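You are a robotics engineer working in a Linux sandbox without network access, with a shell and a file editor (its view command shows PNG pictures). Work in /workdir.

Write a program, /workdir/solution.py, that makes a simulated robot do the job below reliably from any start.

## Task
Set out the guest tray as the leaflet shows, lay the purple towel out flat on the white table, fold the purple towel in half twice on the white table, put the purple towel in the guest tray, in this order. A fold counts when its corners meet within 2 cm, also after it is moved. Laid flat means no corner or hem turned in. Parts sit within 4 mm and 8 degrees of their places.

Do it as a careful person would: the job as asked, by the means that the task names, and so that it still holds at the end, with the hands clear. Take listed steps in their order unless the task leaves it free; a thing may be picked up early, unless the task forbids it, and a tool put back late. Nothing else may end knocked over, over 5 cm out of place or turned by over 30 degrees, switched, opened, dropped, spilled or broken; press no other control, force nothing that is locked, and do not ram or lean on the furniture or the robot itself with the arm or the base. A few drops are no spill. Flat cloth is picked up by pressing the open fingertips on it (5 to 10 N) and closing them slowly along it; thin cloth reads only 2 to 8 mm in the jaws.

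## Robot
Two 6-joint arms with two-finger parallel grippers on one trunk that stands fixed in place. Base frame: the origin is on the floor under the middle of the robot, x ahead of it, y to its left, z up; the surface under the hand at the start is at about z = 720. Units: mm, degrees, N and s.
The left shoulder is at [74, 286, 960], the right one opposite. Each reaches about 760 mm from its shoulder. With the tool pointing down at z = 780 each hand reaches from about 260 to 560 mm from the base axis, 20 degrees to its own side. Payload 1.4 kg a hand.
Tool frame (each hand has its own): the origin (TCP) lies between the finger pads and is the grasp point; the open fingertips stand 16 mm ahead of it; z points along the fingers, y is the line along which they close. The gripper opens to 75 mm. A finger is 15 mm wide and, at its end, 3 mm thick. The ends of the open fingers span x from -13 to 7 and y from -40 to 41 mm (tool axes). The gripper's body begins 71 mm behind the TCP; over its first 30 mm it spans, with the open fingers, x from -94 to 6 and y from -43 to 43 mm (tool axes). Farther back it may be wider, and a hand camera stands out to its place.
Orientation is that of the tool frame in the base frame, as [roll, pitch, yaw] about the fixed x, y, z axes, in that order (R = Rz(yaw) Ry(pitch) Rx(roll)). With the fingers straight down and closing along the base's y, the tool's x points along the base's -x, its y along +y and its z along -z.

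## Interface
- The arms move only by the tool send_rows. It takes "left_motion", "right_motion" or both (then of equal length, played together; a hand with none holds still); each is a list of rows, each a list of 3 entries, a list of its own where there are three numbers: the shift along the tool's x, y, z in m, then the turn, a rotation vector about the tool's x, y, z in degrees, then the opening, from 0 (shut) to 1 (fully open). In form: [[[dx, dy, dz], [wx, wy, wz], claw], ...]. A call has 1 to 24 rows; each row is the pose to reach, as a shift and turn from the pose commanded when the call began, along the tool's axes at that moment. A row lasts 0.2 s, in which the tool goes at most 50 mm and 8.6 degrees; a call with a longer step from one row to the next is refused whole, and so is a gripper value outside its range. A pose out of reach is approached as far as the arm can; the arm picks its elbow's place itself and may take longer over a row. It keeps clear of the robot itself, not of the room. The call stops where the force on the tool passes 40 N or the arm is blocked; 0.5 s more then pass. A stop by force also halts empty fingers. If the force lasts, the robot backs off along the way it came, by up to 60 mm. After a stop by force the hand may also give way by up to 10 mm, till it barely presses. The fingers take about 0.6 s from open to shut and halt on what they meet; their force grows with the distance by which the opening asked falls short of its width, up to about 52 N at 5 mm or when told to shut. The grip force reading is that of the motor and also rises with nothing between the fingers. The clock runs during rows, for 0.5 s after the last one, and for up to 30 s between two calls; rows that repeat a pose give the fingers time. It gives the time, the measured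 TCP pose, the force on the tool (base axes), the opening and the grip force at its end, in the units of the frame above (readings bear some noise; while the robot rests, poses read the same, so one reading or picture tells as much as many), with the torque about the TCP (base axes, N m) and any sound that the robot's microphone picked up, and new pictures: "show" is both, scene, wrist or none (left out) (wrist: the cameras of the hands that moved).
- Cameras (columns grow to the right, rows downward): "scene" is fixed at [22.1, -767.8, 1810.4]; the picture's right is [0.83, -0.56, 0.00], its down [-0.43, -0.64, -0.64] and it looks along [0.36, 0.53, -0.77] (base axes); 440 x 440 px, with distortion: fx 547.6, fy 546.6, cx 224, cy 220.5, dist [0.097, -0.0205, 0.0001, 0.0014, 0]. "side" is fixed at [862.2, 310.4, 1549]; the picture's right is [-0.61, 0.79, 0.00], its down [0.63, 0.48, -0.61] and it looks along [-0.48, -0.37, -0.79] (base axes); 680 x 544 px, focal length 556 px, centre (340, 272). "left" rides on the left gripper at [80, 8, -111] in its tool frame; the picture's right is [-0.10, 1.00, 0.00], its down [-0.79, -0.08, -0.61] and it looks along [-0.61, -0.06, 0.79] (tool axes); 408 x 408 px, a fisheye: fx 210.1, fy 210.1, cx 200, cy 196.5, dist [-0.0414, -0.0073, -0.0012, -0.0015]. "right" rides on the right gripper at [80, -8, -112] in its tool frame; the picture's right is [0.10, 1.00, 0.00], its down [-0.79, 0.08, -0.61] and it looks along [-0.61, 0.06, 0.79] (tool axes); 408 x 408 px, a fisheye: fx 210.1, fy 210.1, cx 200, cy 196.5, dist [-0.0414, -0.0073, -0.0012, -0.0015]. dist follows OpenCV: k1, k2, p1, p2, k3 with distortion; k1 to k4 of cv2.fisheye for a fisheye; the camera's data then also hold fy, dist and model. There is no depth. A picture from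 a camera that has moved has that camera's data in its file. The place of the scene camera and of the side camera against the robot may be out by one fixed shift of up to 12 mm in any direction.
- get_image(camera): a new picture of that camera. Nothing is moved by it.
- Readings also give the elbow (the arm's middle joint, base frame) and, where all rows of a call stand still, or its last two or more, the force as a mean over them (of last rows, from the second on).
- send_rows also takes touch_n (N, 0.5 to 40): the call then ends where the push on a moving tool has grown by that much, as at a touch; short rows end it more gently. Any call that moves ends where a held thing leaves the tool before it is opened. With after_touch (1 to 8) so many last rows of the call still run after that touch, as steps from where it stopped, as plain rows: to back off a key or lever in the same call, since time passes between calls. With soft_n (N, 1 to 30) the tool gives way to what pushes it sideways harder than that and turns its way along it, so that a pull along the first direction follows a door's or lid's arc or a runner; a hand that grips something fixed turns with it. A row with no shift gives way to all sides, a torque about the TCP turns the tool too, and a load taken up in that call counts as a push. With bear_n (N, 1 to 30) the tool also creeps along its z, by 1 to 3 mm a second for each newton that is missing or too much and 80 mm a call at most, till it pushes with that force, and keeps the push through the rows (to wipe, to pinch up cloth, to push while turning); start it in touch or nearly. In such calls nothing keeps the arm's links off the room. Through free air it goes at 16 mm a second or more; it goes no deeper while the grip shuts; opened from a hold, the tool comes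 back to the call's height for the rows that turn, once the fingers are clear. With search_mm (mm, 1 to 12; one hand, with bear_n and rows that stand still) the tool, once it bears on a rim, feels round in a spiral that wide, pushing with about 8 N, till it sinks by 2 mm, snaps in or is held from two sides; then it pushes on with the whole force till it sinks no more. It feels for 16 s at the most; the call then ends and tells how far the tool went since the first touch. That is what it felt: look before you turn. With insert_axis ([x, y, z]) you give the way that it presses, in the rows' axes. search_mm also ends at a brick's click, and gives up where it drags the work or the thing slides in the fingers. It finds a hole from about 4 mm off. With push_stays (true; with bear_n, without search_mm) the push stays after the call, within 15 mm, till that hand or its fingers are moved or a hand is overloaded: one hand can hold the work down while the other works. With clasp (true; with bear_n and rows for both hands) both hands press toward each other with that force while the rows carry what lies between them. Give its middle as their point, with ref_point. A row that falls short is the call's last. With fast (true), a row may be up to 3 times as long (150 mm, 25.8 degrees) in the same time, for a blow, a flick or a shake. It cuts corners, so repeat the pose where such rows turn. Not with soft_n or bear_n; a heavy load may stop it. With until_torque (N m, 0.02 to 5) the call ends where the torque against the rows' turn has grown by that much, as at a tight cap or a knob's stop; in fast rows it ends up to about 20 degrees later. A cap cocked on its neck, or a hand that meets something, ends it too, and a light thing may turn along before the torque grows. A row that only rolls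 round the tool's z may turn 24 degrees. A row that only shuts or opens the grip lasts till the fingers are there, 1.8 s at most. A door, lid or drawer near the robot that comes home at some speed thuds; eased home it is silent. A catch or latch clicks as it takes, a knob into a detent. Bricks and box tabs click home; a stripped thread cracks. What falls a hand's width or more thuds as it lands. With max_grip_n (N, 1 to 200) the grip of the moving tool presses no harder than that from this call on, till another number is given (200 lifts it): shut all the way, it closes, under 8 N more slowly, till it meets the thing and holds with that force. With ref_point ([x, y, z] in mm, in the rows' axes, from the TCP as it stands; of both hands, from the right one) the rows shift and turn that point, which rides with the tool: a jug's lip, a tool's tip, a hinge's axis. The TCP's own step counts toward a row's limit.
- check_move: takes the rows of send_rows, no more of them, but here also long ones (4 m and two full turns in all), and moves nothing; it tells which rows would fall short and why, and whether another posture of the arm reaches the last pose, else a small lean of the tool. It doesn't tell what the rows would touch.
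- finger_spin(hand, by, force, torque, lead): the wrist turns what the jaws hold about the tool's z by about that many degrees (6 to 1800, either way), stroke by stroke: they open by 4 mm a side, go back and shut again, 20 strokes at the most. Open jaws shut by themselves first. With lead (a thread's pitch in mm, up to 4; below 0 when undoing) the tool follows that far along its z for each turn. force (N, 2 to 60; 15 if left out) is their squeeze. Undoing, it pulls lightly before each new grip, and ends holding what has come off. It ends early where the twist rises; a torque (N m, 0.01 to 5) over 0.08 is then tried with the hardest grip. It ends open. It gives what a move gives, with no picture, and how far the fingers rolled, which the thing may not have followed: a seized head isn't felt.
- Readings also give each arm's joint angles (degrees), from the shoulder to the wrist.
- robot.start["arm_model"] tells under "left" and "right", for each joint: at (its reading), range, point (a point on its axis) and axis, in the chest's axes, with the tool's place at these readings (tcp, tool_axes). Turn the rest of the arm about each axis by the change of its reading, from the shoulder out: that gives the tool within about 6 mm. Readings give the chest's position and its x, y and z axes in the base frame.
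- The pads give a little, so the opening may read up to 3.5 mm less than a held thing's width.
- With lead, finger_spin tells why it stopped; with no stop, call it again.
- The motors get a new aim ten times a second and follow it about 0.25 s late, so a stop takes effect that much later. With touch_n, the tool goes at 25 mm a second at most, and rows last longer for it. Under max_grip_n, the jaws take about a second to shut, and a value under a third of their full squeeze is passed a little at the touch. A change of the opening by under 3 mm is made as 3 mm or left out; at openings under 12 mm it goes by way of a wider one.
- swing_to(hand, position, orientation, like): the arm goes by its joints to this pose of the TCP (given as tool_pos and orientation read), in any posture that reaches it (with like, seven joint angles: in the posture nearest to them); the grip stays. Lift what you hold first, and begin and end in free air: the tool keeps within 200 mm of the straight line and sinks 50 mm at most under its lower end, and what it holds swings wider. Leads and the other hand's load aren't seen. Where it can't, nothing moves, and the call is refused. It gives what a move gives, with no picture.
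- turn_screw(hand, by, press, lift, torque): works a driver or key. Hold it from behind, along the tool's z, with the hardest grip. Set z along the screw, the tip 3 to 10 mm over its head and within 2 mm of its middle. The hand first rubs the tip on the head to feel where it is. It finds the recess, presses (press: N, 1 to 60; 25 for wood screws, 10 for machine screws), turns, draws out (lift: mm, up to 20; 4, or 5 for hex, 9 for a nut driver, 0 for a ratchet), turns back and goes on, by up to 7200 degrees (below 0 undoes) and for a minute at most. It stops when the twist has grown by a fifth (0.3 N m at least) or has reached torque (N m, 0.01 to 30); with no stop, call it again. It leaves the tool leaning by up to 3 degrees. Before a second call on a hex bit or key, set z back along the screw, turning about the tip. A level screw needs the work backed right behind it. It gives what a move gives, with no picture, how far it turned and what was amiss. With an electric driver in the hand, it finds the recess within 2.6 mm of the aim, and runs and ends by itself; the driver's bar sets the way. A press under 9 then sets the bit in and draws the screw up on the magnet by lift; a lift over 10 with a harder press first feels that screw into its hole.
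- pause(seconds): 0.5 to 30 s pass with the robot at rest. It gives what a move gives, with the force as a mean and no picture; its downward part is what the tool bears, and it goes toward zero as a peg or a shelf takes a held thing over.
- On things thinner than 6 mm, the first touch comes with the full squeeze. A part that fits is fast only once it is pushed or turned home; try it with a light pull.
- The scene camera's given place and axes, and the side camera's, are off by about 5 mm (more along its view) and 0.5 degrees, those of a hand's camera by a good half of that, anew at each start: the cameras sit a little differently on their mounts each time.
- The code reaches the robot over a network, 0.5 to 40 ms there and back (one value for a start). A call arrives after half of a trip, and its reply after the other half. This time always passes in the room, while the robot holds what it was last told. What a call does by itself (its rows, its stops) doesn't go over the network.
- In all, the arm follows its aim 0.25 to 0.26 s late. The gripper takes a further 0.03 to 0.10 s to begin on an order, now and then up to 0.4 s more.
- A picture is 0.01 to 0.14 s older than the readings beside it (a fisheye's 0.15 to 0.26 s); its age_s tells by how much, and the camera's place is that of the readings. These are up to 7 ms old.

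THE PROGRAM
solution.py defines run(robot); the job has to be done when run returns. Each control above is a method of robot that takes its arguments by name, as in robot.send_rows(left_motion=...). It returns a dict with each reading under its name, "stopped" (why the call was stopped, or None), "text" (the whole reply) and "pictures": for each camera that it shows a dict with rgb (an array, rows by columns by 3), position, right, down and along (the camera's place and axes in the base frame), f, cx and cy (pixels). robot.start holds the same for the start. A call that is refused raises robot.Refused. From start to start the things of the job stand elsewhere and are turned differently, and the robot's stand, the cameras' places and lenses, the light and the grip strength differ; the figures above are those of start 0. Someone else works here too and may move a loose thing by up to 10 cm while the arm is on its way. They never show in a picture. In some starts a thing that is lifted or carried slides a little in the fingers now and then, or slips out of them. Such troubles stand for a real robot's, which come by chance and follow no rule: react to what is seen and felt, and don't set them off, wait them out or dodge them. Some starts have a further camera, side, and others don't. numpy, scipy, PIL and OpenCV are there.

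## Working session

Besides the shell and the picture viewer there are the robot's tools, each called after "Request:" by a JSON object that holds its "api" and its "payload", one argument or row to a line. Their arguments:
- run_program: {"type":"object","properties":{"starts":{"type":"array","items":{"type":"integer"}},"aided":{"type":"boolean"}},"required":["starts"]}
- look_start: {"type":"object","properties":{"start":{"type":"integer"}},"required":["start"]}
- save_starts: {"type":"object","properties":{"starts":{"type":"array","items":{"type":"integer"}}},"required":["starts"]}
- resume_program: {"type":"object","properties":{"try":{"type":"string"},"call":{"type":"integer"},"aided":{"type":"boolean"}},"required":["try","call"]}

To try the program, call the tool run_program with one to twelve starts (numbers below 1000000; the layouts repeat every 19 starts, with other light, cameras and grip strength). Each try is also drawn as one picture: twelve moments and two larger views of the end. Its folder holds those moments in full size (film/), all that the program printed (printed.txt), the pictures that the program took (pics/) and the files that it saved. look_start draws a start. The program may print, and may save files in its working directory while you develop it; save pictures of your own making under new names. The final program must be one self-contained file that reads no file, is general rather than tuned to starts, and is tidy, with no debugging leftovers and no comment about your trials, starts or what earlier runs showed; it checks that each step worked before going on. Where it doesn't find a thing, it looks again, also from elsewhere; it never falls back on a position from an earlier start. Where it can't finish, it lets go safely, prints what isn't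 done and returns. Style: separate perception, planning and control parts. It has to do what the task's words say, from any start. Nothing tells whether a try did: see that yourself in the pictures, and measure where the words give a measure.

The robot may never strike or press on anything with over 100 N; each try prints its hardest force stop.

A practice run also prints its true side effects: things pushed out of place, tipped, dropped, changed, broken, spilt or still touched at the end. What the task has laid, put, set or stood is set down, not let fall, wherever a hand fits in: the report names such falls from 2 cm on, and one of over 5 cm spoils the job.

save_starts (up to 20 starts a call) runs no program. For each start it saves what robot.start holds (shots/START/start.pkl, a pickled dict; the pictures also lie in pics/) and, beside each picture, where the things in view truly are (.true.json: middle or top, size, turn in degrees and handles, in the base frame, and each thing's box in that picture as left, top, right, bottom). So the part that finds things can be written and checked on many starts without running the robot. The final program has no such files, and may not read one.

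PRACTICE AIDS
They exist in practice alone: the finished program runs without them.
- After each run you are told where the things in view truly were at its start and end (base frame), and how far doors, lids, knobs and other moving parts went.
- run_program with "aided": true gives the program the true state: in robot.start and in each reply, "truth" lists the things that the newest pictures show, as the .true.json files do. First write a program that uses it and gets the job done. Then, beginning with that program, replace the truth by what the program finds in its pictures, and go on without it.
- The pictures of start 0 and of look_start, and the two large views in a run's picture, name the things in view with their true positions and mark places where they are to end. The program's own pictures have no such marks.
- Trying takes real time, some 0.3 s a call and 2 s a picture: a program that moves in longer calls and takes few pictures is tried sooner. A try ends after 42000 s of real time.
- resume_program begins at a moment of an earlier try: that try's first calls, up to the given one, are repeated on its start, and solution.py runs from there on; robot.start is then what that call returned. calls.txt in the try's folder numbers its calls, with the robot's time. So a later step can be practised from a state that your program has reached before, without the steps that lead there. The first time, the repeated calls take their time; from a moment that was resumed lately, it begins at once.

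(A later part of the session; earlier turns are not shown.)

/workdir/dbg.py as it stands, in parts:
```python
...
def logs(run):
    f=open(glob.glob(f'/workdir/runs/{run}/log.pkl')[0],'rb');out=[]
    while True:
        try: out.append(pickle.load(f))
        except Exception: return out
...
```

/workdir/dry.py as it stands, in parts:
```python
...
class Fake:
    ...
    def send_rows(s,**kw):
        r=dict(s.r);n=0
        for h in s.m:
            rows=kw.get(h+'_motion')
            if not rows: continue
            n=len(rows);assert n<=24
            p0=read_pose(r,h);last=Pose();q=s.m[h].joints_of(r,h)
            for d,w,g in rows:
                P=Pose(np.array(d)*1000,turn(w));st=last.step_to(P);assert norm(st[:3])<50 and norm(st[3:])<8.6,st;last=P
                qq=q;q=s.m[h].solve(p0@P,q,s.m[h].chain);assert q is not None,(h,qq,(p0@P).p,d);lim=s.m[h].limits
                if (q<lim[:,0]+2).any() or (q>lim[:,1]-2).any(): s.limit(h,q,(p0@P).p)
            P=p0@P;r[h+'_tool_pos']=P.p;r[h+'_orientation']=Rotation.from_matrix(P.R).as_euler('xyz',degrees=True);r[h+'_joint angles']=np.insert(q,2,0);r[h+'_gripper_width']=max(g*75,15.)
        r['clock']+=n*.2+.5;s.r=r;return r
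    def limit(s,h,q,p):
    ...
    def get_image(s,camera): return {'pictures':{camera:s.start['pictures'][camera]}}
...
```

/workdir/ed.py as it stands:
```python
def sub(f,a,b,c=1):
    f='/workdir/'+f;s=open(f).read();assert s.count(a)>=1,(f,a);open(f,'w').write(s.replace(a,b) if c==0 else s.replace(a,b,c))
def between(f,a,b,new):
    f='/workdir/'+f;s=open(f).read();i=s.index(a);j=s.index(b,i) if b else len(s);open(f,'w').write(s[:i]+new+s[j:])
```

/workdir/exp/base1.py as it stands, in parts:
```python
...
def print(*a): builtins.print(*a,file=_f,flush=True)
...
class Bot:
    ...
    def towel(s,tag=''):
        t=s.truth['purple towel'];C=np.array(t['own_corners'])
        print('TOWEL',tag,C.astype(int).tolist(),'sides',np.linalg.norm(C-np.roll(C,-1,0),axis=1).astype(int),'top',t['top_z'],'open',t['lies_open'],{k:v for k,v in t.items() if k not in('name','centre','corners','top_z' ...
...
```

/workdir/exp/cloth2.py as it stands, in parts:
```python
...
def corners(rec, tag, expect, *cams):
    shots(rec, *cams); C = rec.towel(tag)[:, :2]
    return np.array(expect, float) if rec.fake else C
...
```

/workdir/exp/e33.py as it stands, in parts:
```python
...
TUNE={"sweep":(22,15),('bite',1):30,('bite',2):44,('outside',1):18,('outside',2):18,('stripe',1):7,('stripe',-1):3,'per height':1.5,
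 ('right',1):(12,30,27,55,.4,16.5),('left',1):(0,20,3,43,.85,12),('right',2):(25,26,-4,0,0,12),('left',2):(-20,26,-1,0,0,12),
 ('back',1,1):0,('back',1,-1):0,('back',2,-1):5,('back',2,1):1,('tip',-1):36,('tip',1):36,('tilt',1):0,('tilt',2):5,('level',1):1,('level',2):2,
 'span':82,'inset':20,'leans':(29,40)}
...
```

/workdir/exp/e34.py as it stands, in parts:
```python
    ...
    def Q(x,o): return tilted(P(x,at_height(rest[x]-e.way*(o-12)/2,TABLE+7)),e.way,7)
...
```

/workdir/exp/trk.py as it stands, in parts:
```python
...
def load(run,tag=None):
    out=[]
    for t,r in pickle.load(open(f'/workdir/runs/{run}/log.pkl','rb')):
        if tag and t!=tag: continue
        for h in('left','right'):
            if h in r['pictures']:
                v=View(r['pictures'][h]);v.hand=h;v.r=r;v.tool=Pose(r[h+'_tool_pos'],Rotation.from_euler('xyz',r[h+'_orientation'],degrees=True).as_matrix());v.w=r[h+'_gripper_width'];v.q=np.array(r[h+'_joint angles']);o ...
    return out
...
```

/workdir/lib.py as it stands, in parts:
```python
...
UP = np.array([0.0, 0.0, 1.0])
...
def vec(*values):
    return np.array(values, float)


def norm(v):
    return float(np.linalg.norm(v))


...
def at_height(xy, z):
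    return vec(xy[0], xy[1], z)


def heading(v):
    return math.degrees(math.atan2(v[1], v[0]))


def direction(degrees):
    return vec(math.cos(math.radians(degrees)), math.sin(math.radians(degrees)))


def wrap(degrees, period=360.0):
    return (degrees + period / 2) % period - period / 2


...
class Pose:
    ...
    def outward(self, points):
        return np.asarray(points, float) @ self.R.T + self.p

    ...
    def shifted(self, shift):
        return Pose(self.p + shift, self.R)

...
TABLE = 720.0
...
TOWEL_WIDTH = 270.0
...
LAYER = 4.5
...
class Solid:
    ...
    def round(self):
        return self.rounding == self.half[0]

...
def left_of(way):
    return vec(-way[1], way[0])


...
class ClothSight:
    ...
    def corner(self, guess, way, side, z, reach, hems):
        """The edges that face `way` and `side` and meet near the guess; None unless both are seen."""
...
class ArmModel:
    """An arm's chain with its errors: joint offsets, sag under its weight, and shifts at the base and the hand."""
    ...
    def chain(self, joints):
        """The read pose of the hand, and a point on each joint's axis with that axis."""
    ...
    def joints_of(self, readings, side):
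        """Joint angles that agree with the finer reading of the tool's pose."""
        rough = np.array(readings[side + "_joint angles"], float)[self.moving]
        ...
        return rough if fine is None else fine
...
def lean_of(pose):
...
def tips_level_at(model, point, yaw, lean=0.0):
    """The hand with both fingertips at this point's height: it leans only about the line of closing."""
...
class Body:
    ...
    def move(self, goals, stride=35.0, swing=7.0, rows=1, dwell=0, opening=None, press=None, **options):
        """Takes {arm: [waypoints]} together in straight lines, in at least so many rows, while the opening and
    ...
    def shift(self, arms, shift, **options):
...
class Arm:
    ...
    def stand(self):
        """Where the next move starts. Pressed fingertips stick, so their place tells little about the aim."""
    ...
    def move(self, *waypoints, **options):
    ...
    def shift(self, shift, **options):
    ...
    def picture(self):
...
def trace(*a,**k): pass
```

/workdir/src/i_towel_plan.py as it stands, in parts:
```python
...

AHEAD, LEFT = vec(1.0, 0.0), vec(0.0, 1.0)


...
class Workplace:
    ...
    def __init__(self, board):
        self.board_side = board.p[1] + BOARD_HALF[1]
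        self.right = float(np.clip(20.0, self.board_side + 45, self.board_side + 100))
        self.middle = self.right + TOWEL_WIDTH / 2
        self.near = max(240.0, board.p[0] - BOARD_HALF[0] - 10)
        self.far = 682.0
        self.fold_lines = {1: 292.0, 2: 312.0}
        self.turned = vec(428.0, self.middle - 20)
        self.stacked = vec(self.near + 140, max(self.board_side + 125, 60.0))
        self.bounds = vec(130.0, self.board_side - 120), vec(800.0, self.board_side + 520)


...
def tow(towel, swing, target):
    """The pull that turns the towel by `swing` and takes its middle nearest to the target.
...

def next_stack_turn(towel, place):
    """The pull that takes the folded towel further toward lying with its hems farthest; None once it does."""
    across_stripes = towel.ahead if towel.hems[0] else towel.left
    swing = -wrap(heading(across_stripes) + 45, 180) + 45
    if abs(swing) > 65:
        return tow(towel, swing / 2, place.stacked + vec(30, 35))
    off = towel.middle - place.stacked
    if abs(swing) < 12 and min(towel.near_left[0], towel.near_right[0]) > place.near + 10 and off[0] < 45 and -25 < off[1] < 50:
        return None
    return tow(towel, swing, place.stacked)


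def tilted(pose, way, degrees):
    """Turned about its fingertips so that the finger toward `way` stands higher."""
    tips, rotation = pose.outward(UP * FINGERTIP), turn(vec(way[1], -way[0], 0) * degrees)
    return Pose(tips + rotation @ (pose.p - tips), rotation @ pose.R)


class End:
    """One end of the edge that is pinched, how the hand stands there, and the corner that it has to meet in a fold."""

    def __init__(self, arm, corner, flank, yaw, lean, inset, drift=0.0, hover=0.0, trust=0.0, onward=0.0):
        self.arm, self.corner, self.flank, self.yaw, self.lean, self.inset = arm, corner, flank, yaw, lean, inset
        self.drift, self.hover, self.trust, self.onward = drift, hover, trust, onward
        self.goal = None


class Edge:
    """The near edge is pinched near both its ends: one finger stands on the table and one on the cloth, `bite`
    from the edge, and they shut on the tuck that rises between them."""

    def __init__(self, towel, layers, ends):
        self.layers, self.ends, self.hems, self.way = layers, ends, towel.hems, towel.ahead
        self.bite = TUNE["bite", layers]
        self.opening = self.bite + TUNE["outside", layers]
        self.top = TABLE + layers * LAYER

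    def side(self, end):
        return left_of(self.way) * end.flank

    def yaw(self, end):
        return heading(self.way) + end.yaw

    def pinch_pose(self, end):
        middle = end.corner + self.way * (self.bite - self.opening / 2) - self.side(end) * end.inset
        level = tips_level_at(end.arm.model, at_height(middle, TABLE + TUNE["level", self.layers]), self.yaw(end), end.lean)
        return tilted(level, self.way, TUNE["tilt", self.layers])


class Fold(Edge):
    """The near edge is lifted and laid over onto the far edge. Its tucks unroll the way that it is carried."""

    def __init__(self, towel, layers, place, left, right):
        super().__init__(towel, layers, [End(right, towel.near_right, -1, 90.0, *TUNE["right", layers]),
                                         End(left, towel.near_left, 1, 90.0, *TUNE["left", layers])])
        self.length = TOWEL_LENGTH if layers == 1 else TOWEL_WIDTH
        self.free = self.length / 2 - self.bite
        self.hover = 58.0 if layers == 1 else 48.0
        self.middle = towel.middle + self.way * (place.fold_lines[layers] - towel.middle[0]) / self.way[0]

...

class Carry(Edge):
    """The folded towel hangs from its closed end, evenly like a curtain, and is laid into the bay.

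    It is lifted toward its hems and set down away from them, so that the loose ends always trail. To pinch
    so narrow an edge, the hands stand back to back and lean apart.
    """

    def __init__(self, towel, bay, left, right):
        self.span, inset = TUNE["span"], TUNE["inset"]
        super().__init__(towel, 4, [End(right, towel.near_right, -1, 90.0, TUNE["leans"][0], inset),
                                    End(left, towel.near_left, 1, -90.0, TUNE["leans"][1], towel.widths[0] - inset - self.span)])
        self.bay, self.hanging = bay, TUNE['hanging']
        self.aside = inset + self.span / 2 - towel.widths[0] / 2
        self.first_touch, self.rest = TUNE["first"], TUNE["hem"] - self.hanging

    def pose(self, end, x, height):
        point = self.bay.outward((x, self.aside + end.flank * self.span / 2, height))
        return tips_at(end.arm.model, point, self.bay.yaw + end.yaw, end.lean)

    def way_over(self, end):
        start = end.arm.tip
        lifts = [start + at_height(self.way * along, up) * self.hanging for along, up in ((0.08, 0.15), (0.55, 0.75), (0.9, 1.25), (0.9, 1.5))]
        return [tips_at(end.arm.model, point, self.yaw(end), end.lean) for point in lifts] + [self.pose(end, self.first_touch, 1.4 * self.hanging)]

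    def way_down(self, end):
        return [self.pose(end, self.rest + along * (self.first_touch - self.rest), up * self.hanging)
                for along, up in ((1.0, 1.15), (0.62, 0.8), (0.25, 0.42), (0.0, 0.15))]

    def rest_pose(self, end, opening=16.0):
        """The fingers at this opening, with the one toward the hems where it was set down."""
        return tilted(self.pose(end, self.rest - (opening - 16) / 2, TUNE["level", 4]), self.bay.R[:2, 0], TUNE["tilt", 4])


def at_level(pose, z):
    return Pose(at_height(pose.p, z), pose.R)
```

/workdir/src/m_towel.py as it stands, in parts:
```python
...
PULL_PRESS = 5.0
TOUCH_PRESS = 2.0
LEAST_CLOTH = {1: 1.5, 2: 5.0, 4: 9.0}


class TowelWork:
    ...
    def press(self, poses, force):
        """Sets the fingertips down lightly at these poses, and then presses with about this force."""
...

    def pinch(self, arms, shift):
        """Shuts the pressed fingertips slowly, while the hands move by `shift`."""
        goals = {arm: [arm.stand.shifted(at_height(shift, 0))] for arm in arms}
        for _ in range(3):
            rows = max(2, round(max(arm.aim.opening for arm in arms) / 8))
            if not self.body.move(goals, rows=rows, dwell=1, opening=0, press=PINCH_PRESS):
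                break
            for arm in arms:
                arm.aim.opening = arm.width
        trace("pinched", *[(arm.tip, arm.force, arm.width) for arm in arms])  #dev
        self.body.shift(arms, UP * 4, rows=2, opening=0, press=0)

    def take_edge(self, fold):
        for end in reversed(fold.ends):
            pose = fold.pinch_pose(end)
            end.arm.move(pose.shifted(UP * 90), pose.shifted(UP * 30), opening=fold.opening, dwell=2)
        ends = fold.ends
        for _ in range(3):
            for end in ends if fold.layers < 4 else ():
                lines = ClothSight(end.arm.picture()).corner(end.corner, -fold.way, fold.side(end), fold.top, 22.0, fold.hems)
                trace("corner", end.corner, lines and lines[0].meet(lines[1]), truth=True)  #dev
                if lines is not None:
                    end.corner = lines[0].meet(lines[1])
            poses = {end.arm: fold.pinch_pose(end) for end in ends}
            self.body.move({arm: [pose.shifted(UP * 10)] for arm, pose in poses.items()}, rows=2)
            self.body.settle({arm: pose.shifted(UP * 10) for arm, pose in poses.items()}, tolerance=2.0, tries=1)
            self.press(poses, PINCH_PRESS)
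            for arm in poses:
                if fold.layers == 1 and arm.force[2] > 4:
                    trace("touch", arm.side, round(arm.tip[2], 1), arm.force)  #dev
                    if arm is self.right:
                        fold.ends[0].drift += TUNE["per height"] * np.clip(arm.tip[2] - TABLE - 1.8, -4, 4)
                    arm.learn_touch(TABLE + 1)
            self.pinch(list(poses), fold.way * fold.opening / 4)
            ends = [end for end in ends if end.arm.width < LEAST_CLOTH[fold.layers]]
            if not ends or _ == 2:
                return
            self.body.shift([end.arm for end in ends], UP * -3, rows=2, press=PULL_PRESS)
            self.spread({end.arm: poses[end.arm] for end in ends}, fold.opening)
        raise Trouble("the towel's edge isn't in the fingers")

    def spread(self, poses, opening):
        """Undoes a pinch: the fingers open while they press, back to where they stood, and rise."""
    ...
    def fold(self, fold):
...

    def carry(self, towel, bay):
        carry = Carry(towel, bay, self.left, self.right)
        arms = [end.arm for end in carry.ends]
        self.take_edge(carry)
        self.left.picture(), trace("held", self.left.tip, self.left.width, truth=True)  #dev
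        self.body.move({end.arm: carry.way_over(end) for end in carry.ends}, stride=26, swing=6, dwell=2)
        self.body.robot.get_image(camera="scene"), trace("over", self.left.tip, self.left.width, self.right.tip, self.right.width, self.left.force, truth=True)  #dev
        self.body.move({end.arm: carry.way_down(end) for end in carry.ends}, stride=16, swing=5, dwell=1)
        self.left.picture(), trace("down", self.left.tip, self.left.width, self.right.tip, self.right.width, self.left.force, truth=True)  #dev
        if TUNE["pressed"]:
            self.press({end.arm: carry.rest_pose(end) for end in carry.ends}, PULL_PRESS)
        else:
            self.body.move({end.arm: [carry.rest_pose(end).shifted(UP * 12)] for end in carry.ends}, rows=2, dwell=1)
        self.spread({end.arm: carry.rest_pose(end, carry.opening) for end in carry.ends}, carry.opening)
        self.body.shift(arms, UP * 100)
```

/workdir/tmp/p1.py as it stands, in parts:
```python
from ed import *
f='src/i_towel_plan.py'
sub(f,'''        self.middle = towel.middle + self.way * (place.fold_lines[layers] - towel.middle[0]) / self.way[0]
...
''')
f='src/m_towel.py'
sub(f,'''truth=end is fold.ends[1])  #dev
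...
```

```bash
cd /workdir && for s in 137 138 142; do echo == $s; sed -n '/STACKED/,$p' runs/040_start$s/out.txt | cut -c1-260; done; cat t90.py; sed -n 1,60p dbg.py
```

```text
== 137
#140 t=206 w=1755 TOWEL STACKED [[500, 203, 746], [493, 195, 723], [494, 200, 728], [495, 207, 734]] sides [25  7  9 13] top 756.0 open 0.27
use C30
   #142 t=212.7  ['right hand out of reach, approached as far as the arm can:row 8 (row 8: the arm would meet the other arm; short by 29.0 mm and 3']
   #143 t=213.5  ['right hand out of reach, approached as far as the arm can:row 1 (row 1: the arm would meet the other arm; short by 38.0 mm and 3']
   #144 t=214.3  ['left hand out of reach, approached as far as the arm can:row 1 (row 1: the arm would meet the other arm; short by 7.0 mm and 1.', 'right hand out of reach, approached as far as the arm can:row 1 (row 1: the arm would meet the other arm; shor
   #145 t=215.1  ['left hand out of reach, approached as far as the arm can:row 1 (row 1: the arm would meet the other arm; short by 7.0 mm and 0.', 'right hand out of reach, approached as far as the arm can:row 1 (row 1: the arm would meet the other arm; shor
#145 t=215 w=1792 touched [480,174,753] [1,0,1] | [319,66,836] [0,-1,0] |
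   #146 t=215.9  ['left hand out of reach, approached as far as the arm can:row 1 (row 1: the arm would meet the other arm; short by 7.0 mm and 1.', 'right hand out of reach, approached as far as the arm can:row 1 (row 1: the arm would meet the other arm; shor
#146 t=216 w=1796 pressed [478,175,749] [1,-1,1] | [314,83,830] [-1,-2,-1] |
   #147 t=216.7  ['left hand out of reach, approached as far as the arm can:row 1 (row 1: the arm would meet the other arm; short by 9.0 mm and 1.', 'right hand out of reach, approached as far as the arm can:row 1 (row 1: the arm would meet the other arm; shor
#147 t=217 w=1800 pressed [479,175,749] [0,0,0] | [312,104,821] [-1,-3,0] |
   #148 t=217.4  ['left hand out of reach, approached as far as the arm can:row 1 (row 1: the arm would meet the other arm; short by 11.0 mm and 1', 'right hand out of reach, approached as far as the arm can:row 1 (row 1: the arm would meet the other arm; shor
#148 t=217 w=1804 pressed [478,175,748] [0,0,0] | [313,105,822] [0,-3,0] |
   #150 t=220.9  ['right hand out of reach, approached as far as the arm can:row 2 (row 2: the arm would meet the other arm; short by 4.0 mm and 1.']
#151 t=221 w=1875 held [330,100,810] 0.0 [454,178,741] 7.6 [0,0,0] [2,2,-1] TRUE [[468,202,746],[480,205,723],[469,213,735],[474,201,736]] 0.26
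   #152 t=224.6  ['left hand out of reach, approached as far as the arm can:row 15 (row 15: the arm would meet the other arm; short by 5.0 mm and ']
#154 t=225 w=1969 over [332,45,945] 0.0 [450,89,910] 7.6 [-2,1,-1] [0,-1,-1] TRUE [[461,113,915],[530,141,749],[458,124,906],[466,115,902]] 0.14
   #155 t=225.7  ['left hand out of reach, approached as far as the arm can:row 1 (row 1: the arm would meet the other arm; short by 13.0 mm and 1']
#156 t=226 w=1994 down [330,49,928] 0.0 [450,88,909] 7.6 [-2,2,-2] [0,1,1] TRUE [[461,112,914],[517,139,745],[458,124,905],[466,115,901]] 0.14
#157 t=228 w=2048 touched [457,171,735] [-2,0,8] | [331,178,720] [-1,-2,1] |
#158 t=229 w=2068 pressed [457,171,735] [0,-1,7] | [330,178,718] [-1,-2,9] |
#159 t=230 w=2085 pressed [457,172,735] [0,-1,8] | [330,177,717] [-2,-4,9] |
#160 t=232 w=2121 spread [464,180,727] [-4,0,4] | [356,177,726] [6,-4,8] |
   #163 t=235.6  ['right hand out of reach, approached as far as the arm can:row 3 (row 3: the arm would meet the other arm; short by 30.0 mm and 0']
   #164 t=236.3  ['right hand out of reach, approached as far as the arm can:row 1 (row 1: the arm would meet the other arm; short by 28.0 mm and 3']
   #165 t=239.5  ['left hand out of reach, approached as far as the arm can:row 13 (row 13: the arm would meet the other arm; short by 11.0 mm and']
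#166 t=240 w=2168 survey [[558,84],[478,223],[406,138],[402,10]] [173,111] [128,160] TRUE [[476,216,731],[554,113,723],[489,200,723],[477,208,726]] 0.21
#166 t=240 w=2168 TOWEL AGAIN [[476, 216, 731], [554, 113, 723], [489, 200, 723], [477, 208, 726]] sides [129 108  14   9] top 777.0 open 0.21
== 138
#141 t=205 w=1575 TOWEL STACKED [[464, 135, 741], [469, 139, 723], [465, 144, 728], [463, 135, 735]] sides [19  8 11  6] top 754.0 open 0.26
use C45
   #143 t=212.3  ['right hand out of reach, approached as far as the arm can:row 11 (row 11: the arm would meet the other arm; short by 28.0 mm and']
#146 t=216 w=1657 touched [450,98,729] [-1,1,3] | [272,100,730] [-1,-1,3] |
#147 t=217 w=1685 pressed [449,98,725] [0,0,8] | [272,99,727] [-1,0,7] |
#150 t=220 w=1823 held [298,102,735] 9.6 [424,100,736] 11.1 [0,-1,5] [0,0,0] TRUE [[416,143,768],[445,132,737],[443,136,751],[425,136,765]] 0.21
#153 t=223 w=1953 over [299,11,854] 9.6 [424,12,852] 11.1 [-3,1,-1] [1,2,-1] TRUE [[414,55,883],[443,45,851],[441,51,864],[424,48,880]] 0.2
#155 t=227 w=2086 down [301,107,744] 9.6 [428,101,738] 11.1 [1,-2,2] [0,-2,1] TRUE [[414,140,770],[447,131,738],[445,136,751],[428,135,767]] 0.21
#156 t=228 w=2125 touched [429,104,734] [-1,-1,8] | [300,107,734] [-1,-2,5] |
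#157 t=229 w=2145 pressed [428,104,735] [0,-2,6] | [300,107,733] [0,-2,5] |
#158 t=231 w=2183 spread [442,112,727] [-4,0,3] | [284,107,727] [2,1,5] |
   #162 t=235.8  ['right hand out of reach, approached as far as the arm can:row 3 (row 3: the arm would meet the other arm; short by 12.0 mm and 6']
   #163 t=238.2  ['left hand out of reach, approached as far as the arm can:row 9 (row 9: the arm would meet the other arm; short by 5.0 mm and 5.']
#164 t=238 w=2223 survey [[466,24],[451,159],[271,159],[259,37]] [208,180] [123,137] TRUE [[448,156,743],[457,153,723],[454,157,728],[452,149,736]] 0.25
#164 t=238 w=2223 TOWEL AGAIN [[448, 156, 743], [457, 153, 723], [454, 157, 728], [452, 149, 736]] sides [22  7 11 10] top 766.0 open 0.25
== 142
#142 t=208 w=1605 TOWEL STACKED [[513, 303, 747], [526, 283, 723], [524, 288, 728], [523, 290, 736]] sides [33  7  8 19] top 756.0 open 0.26
use C30
   #144 t=215.7  ['right hand out of reach, approached as far as the arm can:row 10 (row 10: the arm would meet the other arm; short by 34.0 mm and']
#147 t=220 w=1693 touched [499,274,729] [0,0,3] | [325,274,733] [-1,0,3] |
#148 t=221 w=1729 pressed [499,274,726] [2,1,9] | [324,273,728] [0,-1,8] |
#151 t=224 w=1873 held [353,278,738] 8.4 [476,273,735] 11.2 [-1,0,2] [1,2,0] TRUE [[459,292,766],[481,285,732],[483,290,743],[484,291,766]] 0.21
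   #152 t=227.3  ['right hand out of reach, approached as far as the arm can:row 11 (row 11: the arm would meet the other arm; short by 11.0 mm and']
#154 t=227 w=1994 over [350,194,881] 8.2 [476,195,881] 11.2 [0,-1,0] [1,2,0] TRUE [[457,220,909],[479,207,877],[481,212,887],[481,213,911]] 0.19
#156 t=232 w=2111 down [354,273,754] 8.2 [482,273,752] 11.2 [-1,1,0] [1,0,1] TRUE [[465,297,781],[487,283,749],[488,288,760],[488,290,783]] 0.21
#157 t=233 w=2138 touched [480,276,734] [0,0,5] | [354,279,734] [-2,-4,4] |
#158 t=234 w=2157 pressed [480,276,734] [-1,-1,5] | [354,279,733] [0,-1,5] |
#159 t=236 w=2200 spread [493,277,727] [-2,-1,5] | [354,279,734] [2,0,3] |
   #162 t=239.3  ['right hand out of reach, approached as far as the arm can:row 1 (row 1: the arm would meet the other arm; short by 4.0 mm and 0.']
   #163 t=240.2  ['right hand out of reach, approached as far as the arm can:row 1 (row 1: the arm would meet the other arm; short by 32.0 mm and 3']
#165 t=244 w=2247 survey [[530,177],[507,311],[375,299],[348,168]] [183,133] [133,136] TRUE [[502,310,750],[518,290,723],[514,294,728],[513,298,737]] 0.25
#165 t=244 w=2247 TOWEL AGAIN [[502, 310, 750], [518, 290, 723], [514, 294, 728], [513, 298, 737]] sides [37  7  9 20] top 759.0 open 0.25
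import sys,glob,cv2,numpy as np
run=sys.argv[1];rows=[]
for s in sys.argv[2].split(','):
    f=sorted(glob.glob(f'runs/{run}_start{s}/pics/*_left.png'))[-int(sys.argv[3]) if len(sys.argv)>3 else -5:]
    rows.append(np.hstack([cv2.resize(cv2.imread(x),(340,340),interpolation=cv2.INTER_AREA) for x in f]))
cv2.imwrite('tmp/m.png',np.vstack(rows))
from lib import *
import pickle,glob
from tools_mont import mont
np.set_printoptions(precision=1,suppress=True,linewidth=220)
def logs(run):
    f=open(glob.glob(f'/workdir/runs/{run}/log.pkl')[0],'rb');out=[]
    while True:
        try: out.append(pickle.load(f))
        except Exception: return out
class Done(Exception): pass
class Replay:
    Refused=Done
    def __init__(s,run): s.log=logs(run);s.start=s.log[0][2];s.n=0
    def __getattr__(s,name):
        def call(**kw):
            s.n+=1
            if s.n>=len(s.log) or s.log[s.n][0]!=name: raise Done(f'{s.n} {name}')
            return s.log[s.n][2]
        return call
def draw(view,points=None,sc=2,col=(0,255,255),im=None,px=None):
    if im is None: im=cv2.resize(np.clip(view.rgb[...,::-1],0,255).astype(np.uint8),None,fx=sc,fy=sc,interpolation=cv2.INTER_CUBIC)
    if points is not None: px=view.project(np.array(points))
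    if px is not None:
        for u in px.reshape(-1,2): cv2.circle(im,(int((u[0]+.5)*sc),int((u[1]+.5)*sc)),1,col,-1)
    return im
def views(run):
    """[(n, side, View, true corners, hand pose)] of a run that began with begin()"""
    import os
    fn=f'/workdir/tmp/v_{run}.pkl';log=logs(run)
    rp=Replay(run);body=Body(rp);scene=Scene(body);truth={}
    def tr(res):
        for t in res.get('truth',[]): truth[t['name']]=t
    tr(log[0][2])
    if os.path.exists(fn): saved=pickle.load(open(fn,'rb'))
    else:
        if truth: scene.tray=on_floor(truth['bamboo guest tray']['centre']);scene.board=scene.tray@on_floor(BOARD_MIDDLE)
        for n,(name,kw,res) in enumerate(log[:17]):
            if name=='get_image' and kw['camera'] in('left','right'):
                rp.n=n-1;scene.sight_tray(getattr(body,kw['camera']))
            elif n and 'clock' in res and 'left_tool_pos' in res: body.take(res)
        saved={a.side:(a.model.errors,a.mount.p,a.mount.R) for a in(body.left,body.right)};pickle.dump(saved,open(fn,'wb'))
    for a in(body.left,body.right): a.model.errors=saved[a.side][0];a.mount=Pose(*saved[a.side][1:])
    out=[]
    for n,(name,kw,res) in enumerate(log):
        tr(res)
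        if 'left_joint angles' in res and name!='get_image': body.take(res)
        if n>8 and name=='get_image' and kw['camera'] in('left','right'):
            a=getattr(body,kw['camera']);rp.n=n-1
            out.append((n,a.side,a.picture(),np.array(truth['purple towel']['own_corners']) if truth else None,a.pose))
    return out
def topdown(v,x0,x1,y0,y1,z=724,res=1.0):
    X,Y=np.meshgrid(np.arange(x1,x0,-res),np.arange(y1,y0,-res),indexing='ij');px=v.project(np.stack([X,Y,X*0+z],-1))
    im=np.clip(sample(v.rgb,px),0,255)*(0.3+0.7*v.shows(px))[...,None]
    return np.ascontiguousarray(im[...,::-1].astype(np.uint8)),(lambda p:(int((y1-p[1])/res),int((x1-p[0])/res)))
NAMES={'shampoo bottle':'small shampoo bottle','conditioner bottle':'small conditioner bottle','body wash bottle':'small body wash bottle','lotion bottle':'small lotion bottle','soap dish':'china soap dish','soap':'guest soap','jar':'cotton pad jar','lid':'wooden jar lid'}
def shots(run,tags=None,names=None):
    """views of a parts run with .tag .name .truth .n .tray"""
    log=logs(run);T=pickle.load(open(f'/workdir/runs/{run}/tags.pkl','rb'));out=[];W=[]
    for n,(tag,name,cp,cR,mp,mR,op,hp,hR,tray,truth) in T.items():
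        if (tags and tag not in tags) or (names and name not in names): continue
```

```bash
cd /workdir && cat src/f_towel.py
```

```text
# =============================================================================
# Perception: the towel
# =============================================================================

CLOTH_RIM = 2.5
HEM_BAND = 7.5


def left_of(way):
    return vec(-way[1], way[0])


class Line:
    """A line on the table through `point`; `normal` points off the cloth."""

    def __init__(self, point, normal):
        self.point, self.normal = np.array(point[:2], float), unit(normal)

    def beyond(self, point):
        return float((point[:2] - self.point) @ self.normal)

    def moved(self, distance):
        return Line(self.point + self.normal * distance, self.normal)

    def foot(self, point):
        return point[:2] - self.normal * self.beyond(point)

    def meet(self, other):
        return np.linalg.solve([self.normal, other.normal], [self.normal @ self.point, other.normal @ other.point])


class ClothSight:
    """What a few pictures show of the purple cloth, asked for by places in the world."""

    def __init__(self, *views):
        self.views = views
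        self.layers = []
        for view in views:
            purple = np.clip(view.saturation / 0.3 - 0.5, 0, 1) * view.coloured(268, 27, 0.0, 25)
            self.layers.append(np.dstack([purple, view.unknown()]).astype(np.float32))

    def purple(self, places, z):
        """From 0 to 1 at each place, as the nearest camera that sees it has it; nan where none does."""
        points = np.concatenate([places, np.full(places.shape[:-1] + (1,), z)], axis=-1)
        result, nearest = np.full(places.shape[:-1], np.nan), np.full(places.shape[:-1], np.inf)
        for view, layers in zip(self.views, self.layers):
            values = sample(layers, view.project(points))
            distance = np.linalg.norm(points - view.camera.p, axis=-1)
            better = (values[..., 1] < 0.1) & (distance < nearest)
            result[better], nearest[better] = values[..., 0][better], distance[better]
        return result

    def border(self, middle, normal, length, z, reach=20.0, outermost=False):
        """The line near `middle` where the purple ends toward `normal`; None if it isn't seen."""
        along, offsets = np.arange(-length / 2, length / 2 + 1, 3.0), np.arange(-reach - 10, reach + 4, 0.5)
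        side = left_of(normal)
        profiles = self.purple(middle + along[:, None, None] * side + offsets[None, :, None] * normal, z)
        found = []
        for place, profile in zip(along, profiles):
            ends = [k for k in np.flatnonzero((profile[:-1] > 0.5) & (profile[1:] <= 0.5))
                    if 20 <= k < len(offsets) - 6 and (profile[k - 20:k] > 0.5).all() and (profile[k + 1:k + 6] <= 0.5).all()]
            if ends:
                found.append((place, offsets[ends].max() if outermost else min(offsets[ends], key=abs)))
        if len(found) < 5:
            return None
        places, shifts = np.array(found).T
        weights = (np.abs(shifts - np.median(shifts)) < 4 + 0.1 * length) * 1.0
        design = np.c_[np.ones(len(places)), places]
        for scale in (6.0, 3.0, 2.0, 2.0):
            shift, slope = np.linalg.solve(design.T @ (design * weights[:, None]) + np.diag([1e-6, 150.0]),
                                           design.T @ (weights * shifts))
            weights = 1 / (1 + ((shifts - shift - slope * places) / scale) ** 2) ** 2
        if weights.sum() < 3.5:
            return None
        return Line(middle + normal * (shift + 0.25), normal - slope * side)

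    def edge(self, middle, normal, length, z, reach=20.0, hem=False):
        """An outer edge of the cloth. At a hem a white band lies beyond the purple."""
        line = self.border(middle, normal, length, z, reach, outermost=not hem)
        return line and line.moved(HEM_BAND if hem else -CLOTH_RIM)

    def stripe(self, middle, normal, length, z, reach=28.0):
        near = self.border(middle - normal * STRIPE_WIDTH / 2, normal, length, z, reach)
        far = near and self.border(near.point + near.normal * STRIPE_WIDTH, -near.normal, length, z, 7.0)
        return far and Line((near.point + far.point) / 2, near.normal - far.normal)

    def corner(self, guess, way, side, z, reach, hems):
        """The edges that face `way` and `side` and meet near the guess; None unless both are seen."""
        lines = [Line(guess, way), Line(guess, side)]
        for search in (reach, 8.0):
            for k in (1, 0):
                own, other = lines[k], lines[1 - k]
                middle = own.foot(own.meet(other) - other.normal * 45)
                lines[k] = self.edge(middle, own.normal, 66.0, z, search, hems[k])
                if lines[k] is None:
                    return None
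        return lines


class Outline:
    """The towel as it lies: its corners far right, far left, near left and near right, and the area it covers.

    `hems` tells whether the stripes run along its far edge, and whether along its right one.
    """

    def __init__(self, corners, area, hems):
        self.corners, self.area, self.hems = np.array(corners), area, hems
        self.far_right, self.far_left, self.near_left, self.near_right = self.corners
        self.middle = self.corners.mean(axis=0)
        self.ahead = unit(self.far_right + self.far_left - self.near_left - self.near_right)
        self.left = left_of(self.ahead)
        self.half = vec(self.ahead @ (self.far_right + self.far_left - 2 * self.middle),
                        self.left @ (self.far_left + self.near_left - 2 * self.middle)) / 2
        self.lengths = vec(norm(self.far_right - self.near_right), norm(self.far_left - self.near_left))
        self.widths = vec(norm(self.near_left - self.near_right), norm(self.far_left - self.far_right))


def find_towel(sight, z, near_corner, far_corner):
    """The outline of the largest piece of purple cloth between these bounds; None unless it is seen well."""
    cell = 2.0
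    places = np.stack(np.meshgrid(*[np.arange(low, high, cell) for low, high in zip(near_corner, far_corner)],
                                  indexing="ij"), axis=-1)
    purple = sight.purple(places, z)
    cloth = cv2.morphologyEx((purple > 0.5).astype(np.uint8), cv2.MORPH_OPEN, np.ones((3, 3)))
    cloth = ndimage.binary_fill_holes(cv2.morphologyEx(cloth, cv2.MORPH_CLOSE, np.ones((11, 11)), borderValue=0))
    labels, count = ndimage.label(cloth)
    if count == 0:
        return None
    cloth = labels == 1 + np.argmax(np.bincount(labels.ravel())[1:])
    around = ndimage.binary_dilation(cloth, iterations=3) & ~cloth
    if cloth.sum() * cell ** 2 < 12000 or np.isnan(purple[around]).mean() > 0.25:
        return None
    slopes = np.array(np.gradient(cv2.GaussianBlur(np.nan_to_num(purple, nan=1.0), (0, 0), 1.5)))
    across_stripes = np.sum((slopes[0] + 1j * slopes[1])[ndimage.binary_erosion(cloth, iterations=6)] ** 2)
    grain = np.angle(across_stripes, deg=True) / 2
    ahead, hems = direction(wrap(grain, 90.0)), (abs(grain) < 45, abs(grain) >= 45)
    points, corners = places[cloth], []
    for end, flank in ((1, -1), (1, 1), (-1, 1), (-1, -1)):
        way, side = ahead * end, left_of(ahead) * flank
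        rough = points[np.argmax(points @ (way + side))]
        lines = sight.corner(rough, way, side, z, 14.0, hems)
        fine = rough if lines is None else lines[0].meet(lines[1])
        corners.append(fine if norm(fine - rough) < 14 else rough)
    return Outline(corners, cloth.sum() * cell ** 2, hems)
```

```bash
cd /workdir && cat > t96.py <<'E'
from dbg import *
import sys
def segs(m,q):
    h,P,A=m.chain(q);return {'up':(P[1],P[2]),'fore':(P[2],P[3]),'wr':(P[3],P[4]),'roll':(P[4],h.outward((-44,0,-110))),'body':(h.outward((-75,0,-85)),h.outward((-13,0,-85))),'cam':(h.outward((70,0,-120)),h.outward((85,0,-110)))}
def sd(a,b):
    t=np.linspace(0,1,25)[:,None];X=a[0]+(a[1]-a[0])*t;Y=b[0]+(b[1]-b[0])*t;return np.linalg.norm(X[:,None]-Y[None],axis=2).min()
def dists(M,ql,qr):
    l,r=segs(M['left'],ql),segs(M['right'],qr);return sorted((round(sd(l[a],r[b])),a,b) for a in l for b in r)
if __name__=='__main__':
  for run in sys.argv[1:]:
    log=logs(run);M={h:ArmModel(log[0][2],h) for h in('left','right')}
    for n,(name,kw,res) in enumerate(log):
        if name!='send_rows': continue
        ev=[k for k in res if 'out of reach' in k and 'other arm' in str(res[k])]
        q={h:M[h].joints_of(res,h) for h in M};d=dists(M,q['left'],q['right'])
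        if ev or (n>140 and d[0][0]<130): print(run,n,'MEET' if ev else '    ',d[:4])
E
python t96.py 040_start137 040_start138 040_start142; python - <<'E'
from lib import *
import pickle
st=pickle.load(open('/workdir/shots/0/start.pkl','rb'));m=ArmModel(st,'left');print(m.chain(m.zero)[1].round(),m.chain(m.zero)[0].p)
E
```

```text
040_start137 142 MEET [(123, 'fore', 'roll'), (123, 'fore', 'wr'), (150, 'up', 'roll'), (150, 'up', 'wr')]
040_start137 143 MEET [(123, 'fore', 'roll'), (123, 'fore', 'wr'), (150, 'up', 'roll'), (150, 'up', 'wr')]
040_start137 144 MEET [(122, 'fore', 'roll'), (122, 'fore', 'wr'), (148, 'up', 'roll'), (148, 'up', 'wr')]
040_start137 145 MEET [(115, 'fore', 'roll'), (115, 'fore', 'wr'), (143, 'up', 'roll'), (143, 'up', 'wr')]
040_start137 146 MEET [(105, 'fore', 'roll'), (105, 'fore', 'wr'), (128, 'up', 'roll'), (128, 'up', 'wr')]
040_start137 147 MEET [(95, 'fore', 'roll'), (95, 'fore', 'wr'), (115, 'up', 'wr'), (116, 'up', 'roll')]
040_start137 148 MEET [(95, 'fore', 'roll'), (95, 'fore', 'wr'), (115, 'up', 'roll'), (115, 'up', 'wr')]
040_start137 149      [(101, 'fore', 'roll'), (101, 'fore', 'wr'), (119, 'fore', 'fore'), (141, 'up', 'wr')]
040_start137 150 MEET [(87, 'fore', 'roll'), (87, 'fore', 'wr'), (117, 'fore', 'fore'), (133, 'up', 'wr')]
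040_start137 152 MEET [(87, 'fore', 'roll'), (87, 'fore', 'wr'), (116, 'fore', 'body'), (148, 'wr', 'roll')]
040_start137 155 MEET [(85, 'fore', 'roll'), (85, 'fore', 'wr'), (127, 'fore', 'body'), (142, 'fore', 'fore')]
040_start137 160      [(125, 'fore', 'wr'), (126, 'fore', 'fore'), (133, 'up', 'fore'), (133, 'up', 'wr')]
040_start137 161      [(127, 'up', 'fore'), (127, 'up', 'wr'), (128, 'fore', 'wr'), (129, 'fore', 'fore')]
040_start137 162      [(115, 'up', 'wr'), (116, 'up', 'fore'), (129, 'fore', 'fore'), (129, 'fore', 'wr')]
040_start137 163 MEET [(100, 'up', 'wr'), (104, 'up', 'fore'), (106, 'fore', 'wr'), (107, 'fore', 'fore')]
040_start137 164 MEET [(98, 'up', 'wr'), (103, 'up', 'fore'), (104, 'fore', 'wr'), (106, 'fore', 'fore')]
040_start137 165 MEET [(54, 'cam', 'wr'), (55, 'cam', 'roll'), (92, 'cam', 'fore'), (123, 'cam', 'body')]
040_start138 143 MEET [(88, 'fore', 'wr'), (90, 'fore', 'roll'), (108, 'fore', 'fore'), (129, 'up', 'wr')]
040_start138 144      [(128, 'fore', 'fore'), (128, 'fore', 'wr'), (152, 'fore', 'roll'), (155, 'up', 'fore')]
040_start138 148      [(114, 'fore', 'fore'), (114, 'fore', 'wr'), (137, 'body', 'body'), (139, 'fore', 'roll')]
040_start138 149      [(112, 'fore', 'fore'), (112, 'fore', 'wr'), (135, 'body', 'body'), (136, 'fore', 'roll')]
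040_start138 151      [(83, 'fore', 'wr'), (89, 'fore', 'roll'), (97, 'fore', 'fore'), (129, 'body', 'body')]
040_start138 154      [(103, 'fore', 'fore'), (103, 'fore', 'wr'), (126, 'fore', 'roll'), (133, 'body', 'body')]
040_start138 156      [(109, 'fore', 'fore'), (109, 'fore', 'wr'), (135, 'body', 'body'), (135, 'fore', 'roll')]
040_start138 157      [(110, 'fore', 'fore'), (110, 'fore', 'wr'), (136, 'body', 'body'), (136, 'fore', 'roll')]
040_start138 160      [(127, 'fore', 'fore'), (127, 'fore', 'wr'), (147, 'fore', 'roll'), (156, 'up', 'fore')]
040_start138 161      [(97, 'fore', 'wr'), (104, 'fore', 'fore'), (108, 'fore', 'roll'), (129, 'up', 'wr')]
040_start138 162 MEET [(81, 'fore', 'wr'), (82, 'fore', 'fore'), (107, 'fore', 'roll'), (113, 'up', 'fore')]
040_start138 163 MEET [(77, 'cam', 'roll'), (77, 'cam', 'wr'), (95, 'cam', 'body'), (101, 'fore', 'fore')]
040_start142 144 MEET [(110, 'fore', 'roll'), (110, 'fore', 'wr'), (119, 'up', 'roll'), (119, 'up', 'wr')]
040_start142 152 MEET [(83, 'fore', 'roll'), (83, 'fore', 'wr'), (110, 'up', 'roll'), (110, 'up', 'wr')]
040_start142 161      [(124, 'up', 'wr'), (125, 'up', 'roll'), (142, 'up', 'fore'), (159, 'fore', 'roll')]
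040_start142 162 MEET [(111, 'up', 'roll'), (111, 'up', 'wr'), (135, 'up', 'fore'), (144, 'fore', 'roll')]
040_start142 163 MEET [(112, 'up', 'roll'), (112, 'up', 'wr'), (135, 'up', 'fore'), (145, 'fore', 'roll')]
040_start142 164      [(85, 'cam', 'roll'), (85, 'cam', 'wr'), (136, 'cam', 'body'), (137, 'cam', 'fore')]
[[  60.  300.  919.]
 [  74.  286.  960.]
 [ 141.  216. 1206.]
 [ 314.   34. 1187.]
 [ 342.    5. 1114.]
 [ 315.   33. 1078.]] [272.1  33.5 946.5]
```

```bash
cd /workdir && cp src/i_towel_plan.py tmp/i_towel_plan_loopend.py && cp src/m_towel.py tmp/m_towel_loopend.py && cat ed.py && cat > /tmp/e.py <<'E'
from ed import *
f='src/i_towel_plan.py'
between(f,'def next_stack_turn','def tilted','''def next_stack_turn(towel, place):
    """The pull that takes the folded towel further toward lying with its hems farthest; None once it does."""
    across_stripes = towel.ahead if towel.hems[0] else towel.left
    swing = 45 - wrap(heading(across_stripes) - place.stacked_heading + 45, 180)
    if abs(swing) > 50:
        return tow(towel, swing / 2, place.stacked + vec(25, 25))
    off = towel.middle - place.stacked
    if abs(swing) < 9 and -14 < off[0] < 25 and -16 < off[1] < 22:
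        return None
    return tow(towel, swing, place.stacked)


''')
sub(f,'self.stacked = vec(self.near + 140, max(self.board_side + 125, 60.0))','self.stacked, self.stacked_heading = vec(self.near + 115, max(self.board_side + 118, 75.0)), -15.0')
between(f,'class End:','class Fold','''class End:
    """A corner of the towel beside which a hand pinches, and how the hand stands there.

    `flank` is 1 for a corner on the left and -1 on the right; `inward` is 1 at the near edge and -1 at the far one.
    """

    def __init__(self, arm, corner, flank, yaw, lean, inset, drift=0.0, hover=0.0, trust=0.0, onward=0.0, inward=1, least=0.0):
        self.arm, self.corner, self.flank, self.yaw, self.lean, self.inset = arm, corner, flank, yaw, lean, inset
        self.drift, self.hover, self.trust, self.onward, self.inward, self.least = drift, hover, trust, onward, inward, least
        self.goal = None


class Edge:
    """The towel is pinched beside two corners: one finger stands on the table and one on the cloth, `bite`
    from the edge, and they shut on the tuck that rises between them."""

    def __init__(self, towel, layers, ends):
        self.layers, self.ends, self.hems, self.way = layers, ends, towel.hems, towel.ahead
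        self.bite = TUNE["bite", layers]
        self.opening = self.bite + TUNE["outside", layers]
        self.top = TABLE + layers * LAYER
        self.follow = self.opening / 4

    def side(self, end):
        return left_of(self.way) * end.flank

    def inward(self, end):
        return self.way * end.inward

    def yaw(self, end):
        return heading(self.way) + end.yaw

    def pinch_pose(self, end):
        middle = end.corner + self.inward(end) * (self.bite - self.opening / 2) - self.side(end) * end.inset
        level = tips_level_at(end.arm.model, at_height(middle, TABLE + TUNE["level", self.layers]), self.yaw(end), end.lean)
        return tilted(level, self.inward(end), TUNE["tilt", self.layers])


''')
sub(f,'''*TUNE["right", layers]),''','''*TUNE["right", layers], least=LEAST_CLOTH[layers]),''')
sub(f,'''*TUNE["left", layers])])''','''*TUNE["left", layers], least=LEAST_CLOTH[layers])])''')
between(f,'class Carry','def at_level','''class Carry(Edge):
    """The folded towel is pinched at both its ends beside its open side, and carried between the hands like a
    stretcher. Only its closed side hangs down, so the layers can't shift at the corners.

    It is lifted toward that side and set down away from it, so that what hangs always trails. The hands lean
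    apart to keep the left wrist clear of the right forearm.
    """

    def __init__(self, towel, bay, left, right):
        inset = TUNE["inset"]
        super().__init__(towel, 4, [End(right, towel.far_left, 1, 90.0, TUNE["leans"][0], inset, inward=-1, least=9.5),
                                    End(left, towel.near_left, 1, -90.0, TUNE["leans"][1], inset, least=6.0)])
        self.follow = (self.opening - 12) * 0.45
        self.bay, self.hanging = bay, TOWEL_WIDTH / 2 - inset
        self.first_touch, self.rest = -68.0, 72.0 - inset
        self.span = None

    def held(self, end, point, yaw, lean):
        level = tips_level_at(end.arm.model, point, yaw + end.yaw, lean)
        return tilted(level, direction(yaw) * end.inward, TUNE["tilt", 4])

    def in_bay(self, end, along, height, spread=0.0):
        """The hand over the bay, from where the towel first touches (1) to where it rests (0)."""
        point = self.bay.outward((-end.inward * (self.span / 2 + spread), self.rest + along * (self.first_touch - self.rest), height))
        return self.held(end, point, self.bay.yaw, np.interp(along, (0, 1), TUNE["bay leans", end.inward]))

    def way_over(self):
        self.span = (self.ends[0].arm.tip - self.ends[1].arm.tip)[:2] @ self.way
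        lifts = [at_height(-left_of(self.way) * aside, up) * self.hanging for aside, up in ((0.05, 0.2), (0.45, 0.75), (0.75, 1.2), (0.75, 1.65))]
        return {end.arm: [self.held(end, end.arm.tip + lift, heading(self.way), max(end.lean, TUNE["bay leans", end.inward][1]) if k else lean_of(end.arm.pose)) for k, lift in enumerate(lifts)]
                + [self.in_bay(end, 1.0, 1.5 * self.hanging)] for end in self.ends}

    def way_down(self):
        return {end.arm: [self.in_bay(end, along, up * self.hanging) for along, up in ((1.0, 1.05), (0.62, 0.72), (0.25, 0.4), (0.0, 0.2))]
                for end in self.ends}

    def at_rest(self, spread=0.0):
        return {end.arm: self.in_bay(end, 0.0, TUNE["level", 4], spread) for end in self.ends}


''')
sub(f,'AHEAD, LEFT = vec(1.0, 0.0), vec(0.0, 1.0)\n','LEAST_CLOTH = {1: 1.5, 2: 5.0}\n')
f='src/m_towel.py'
sub(f,'LEAST_CLOTH = {1: 1.5, 2: 5.0, 4: 9.0}\n','')
sub(f,'''    def pinch(self, arms, shift):
        """Shuts the pressed fingertips slowly, while the hands move by `shift`."""
        goals = {arm: [arm.stand.shifted(at_height(shift, 0))] for arm in arms}
''','''    def pinch(self, shifts):
        """Shuts the pressed fingertips slowly, while the hands move by {arm: shift}."""
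        arms, goals = list(shifts), {arm: [arm.stand.shifted(at_height(shift, 0))] for arm, shift in shifts.items()}
''')
sub(f,'corner(end.corner, -fold.way,','corner(end.corner, -fold.inward(end),')
sub(f,'self.pinch(list(poses), fold.way * fold.opening / 4)','self.pinch({end.arm: fold.inward(end) * fold.follow for end in ends})')
sub(f,'end.arm.width < LEAST_CLOTH[fold.layers]','end.arm.width < end.least')
s=open(f).read();i=s.index('    def carry(')
open(f,'w').write(s[:i]+'''    def carry(self, towel, bay):
        carry = Carry(towel, bay, self.left, self.right)
        self.take_edge(carry)
        self.stage("held")  #dev
        self.body.move(carry.way_over(), stride=22, swing=6, dwell=2)
        self.body.robot.get_image(camera="scene"), self.stage("over")  #dev
        self.body.move(carry.way_down(), stride=14, swing=5, dwell=1)
        self.stage("down")  #dev
        self.press(carry.at_rest(), PULL_PRESS)
        self.spread(carry.at_rest(carry.follow), carry.opening)
        self.body.shift([self.left, self.right], UP * 90)
    def stage(self, tag):  #dev
        L, R = self.left, self.right; L.picture(); trace(tag, R.tip, R.width, L.tip, L.width, L.force, R.force, truth=True)  #dev
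''')
E
python /tmp/e.py && grep -n "AHEAD\|LEFT\b" src/*.py | head; grep -n -i "bay" src/[a-h]*.py src/l*.py src/i0*.py; sed -n '/^def experiment/,$p' exp/e33.py
python - <<'E'
s=open('/workdir/dry.py').read()
s=s.replace("from lib import *","from lib import *\nfrom t96 import dists")
s=s.replace("        r=dict(s.r);n=0\n","        r=dict(s.r);n=0;Q={h:[s.m[h].joints_of(r,h)] for h in s.m}\n")
s=s.replace("                if (q<lim[:,0]+2)","                Q[h].append(q)\n                if (q<lim[:,0]+2)")
s=s.replace("        r['clock']+=n*.2+.5;","        d=min(dists(s.m,Q['left'][min(k,len(Q['left'])-1)],Q['right'][min(k,len(Q['right'])-1)])[0]+(k,) for k in range(0,n+1,2))\n        if d[0]<128 and d[1:3]!=('body','body') and os.environ.get('NEAR'): print('   NEAR',round(r['clock']),d,np.round(r['left_tool_pos']),np.round(r['right_tool_pos']))\n        r['clock']+=n*.2+.5;")
open('/workdir/dry.py','w').write(s)
E
```

```text
def sub(f,a,b,c=1):
    f='/workdir/'+f;s=open(f).read();assert s.count(a)>=1,(f,a);open(f,'w').write(s.replace(a,b) if c==0 else s.replace(a,b,c))
def between(f,a,b,new):
    f='/workdir/'+f;s=open(f).read();i=s.index(a);j=s.index(b,i) if b else len(s);open(f,'w').write(s[:i]+new+s[j:])
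src/b_shapes.py:12:# In the tray's frame: its middle is the origin, and the towel bay is on the +y side.
src/b_shapes.py:20:BAY = vec(0.0, 57.0)
def experiment(robot):
    rec,body,scene,L,R=begin(robot)
    w=TowelWork(body,scene)
    if rec.fake: fake_towel(rec,w,scene)
    k={0:0,2:1,3:2,4:3,5:0,6:1,7:2,8:3,9:0,10:1,13:2,16:3}.get(START%19,0)
    say('variant',(-1,k),'yb',w.place.board_side)
    w.park_right()
    t=w.lay_flat();rec.towel('FLAT')
    t=w.fold_once(t);rec.towel('FOLD1')
    t=w.turn_doubled(t);rec.towel('TURNED')
    t=w.fold_again(t);rec.towel('FOLD2')
    t=w.turn_stack(t);rec.towel('STACKED');rec.state(body,scene)
    use(VAR[k]);say('use',k);w.carry(t,on_floor(t.middle) .shifted(UP*TABLE));w.park_right();t=w.survey(4,(400,));rec.towel('AGAIN')
    t=w.turn_stack(t);rec.towel('STACKED')
    k=(k+1+START%2)%4
    use(VAR[k]);say('use',k);w.carry(t,scene.tray@Pose(at_height(BAY+vec(0,10),TRAY_FLOOR)));w.park_right()
    L.move(in_reach(L.model,scene.tray.outward((10,70,900)),0),dwell=2);L.picture();rec.towel('END')
```

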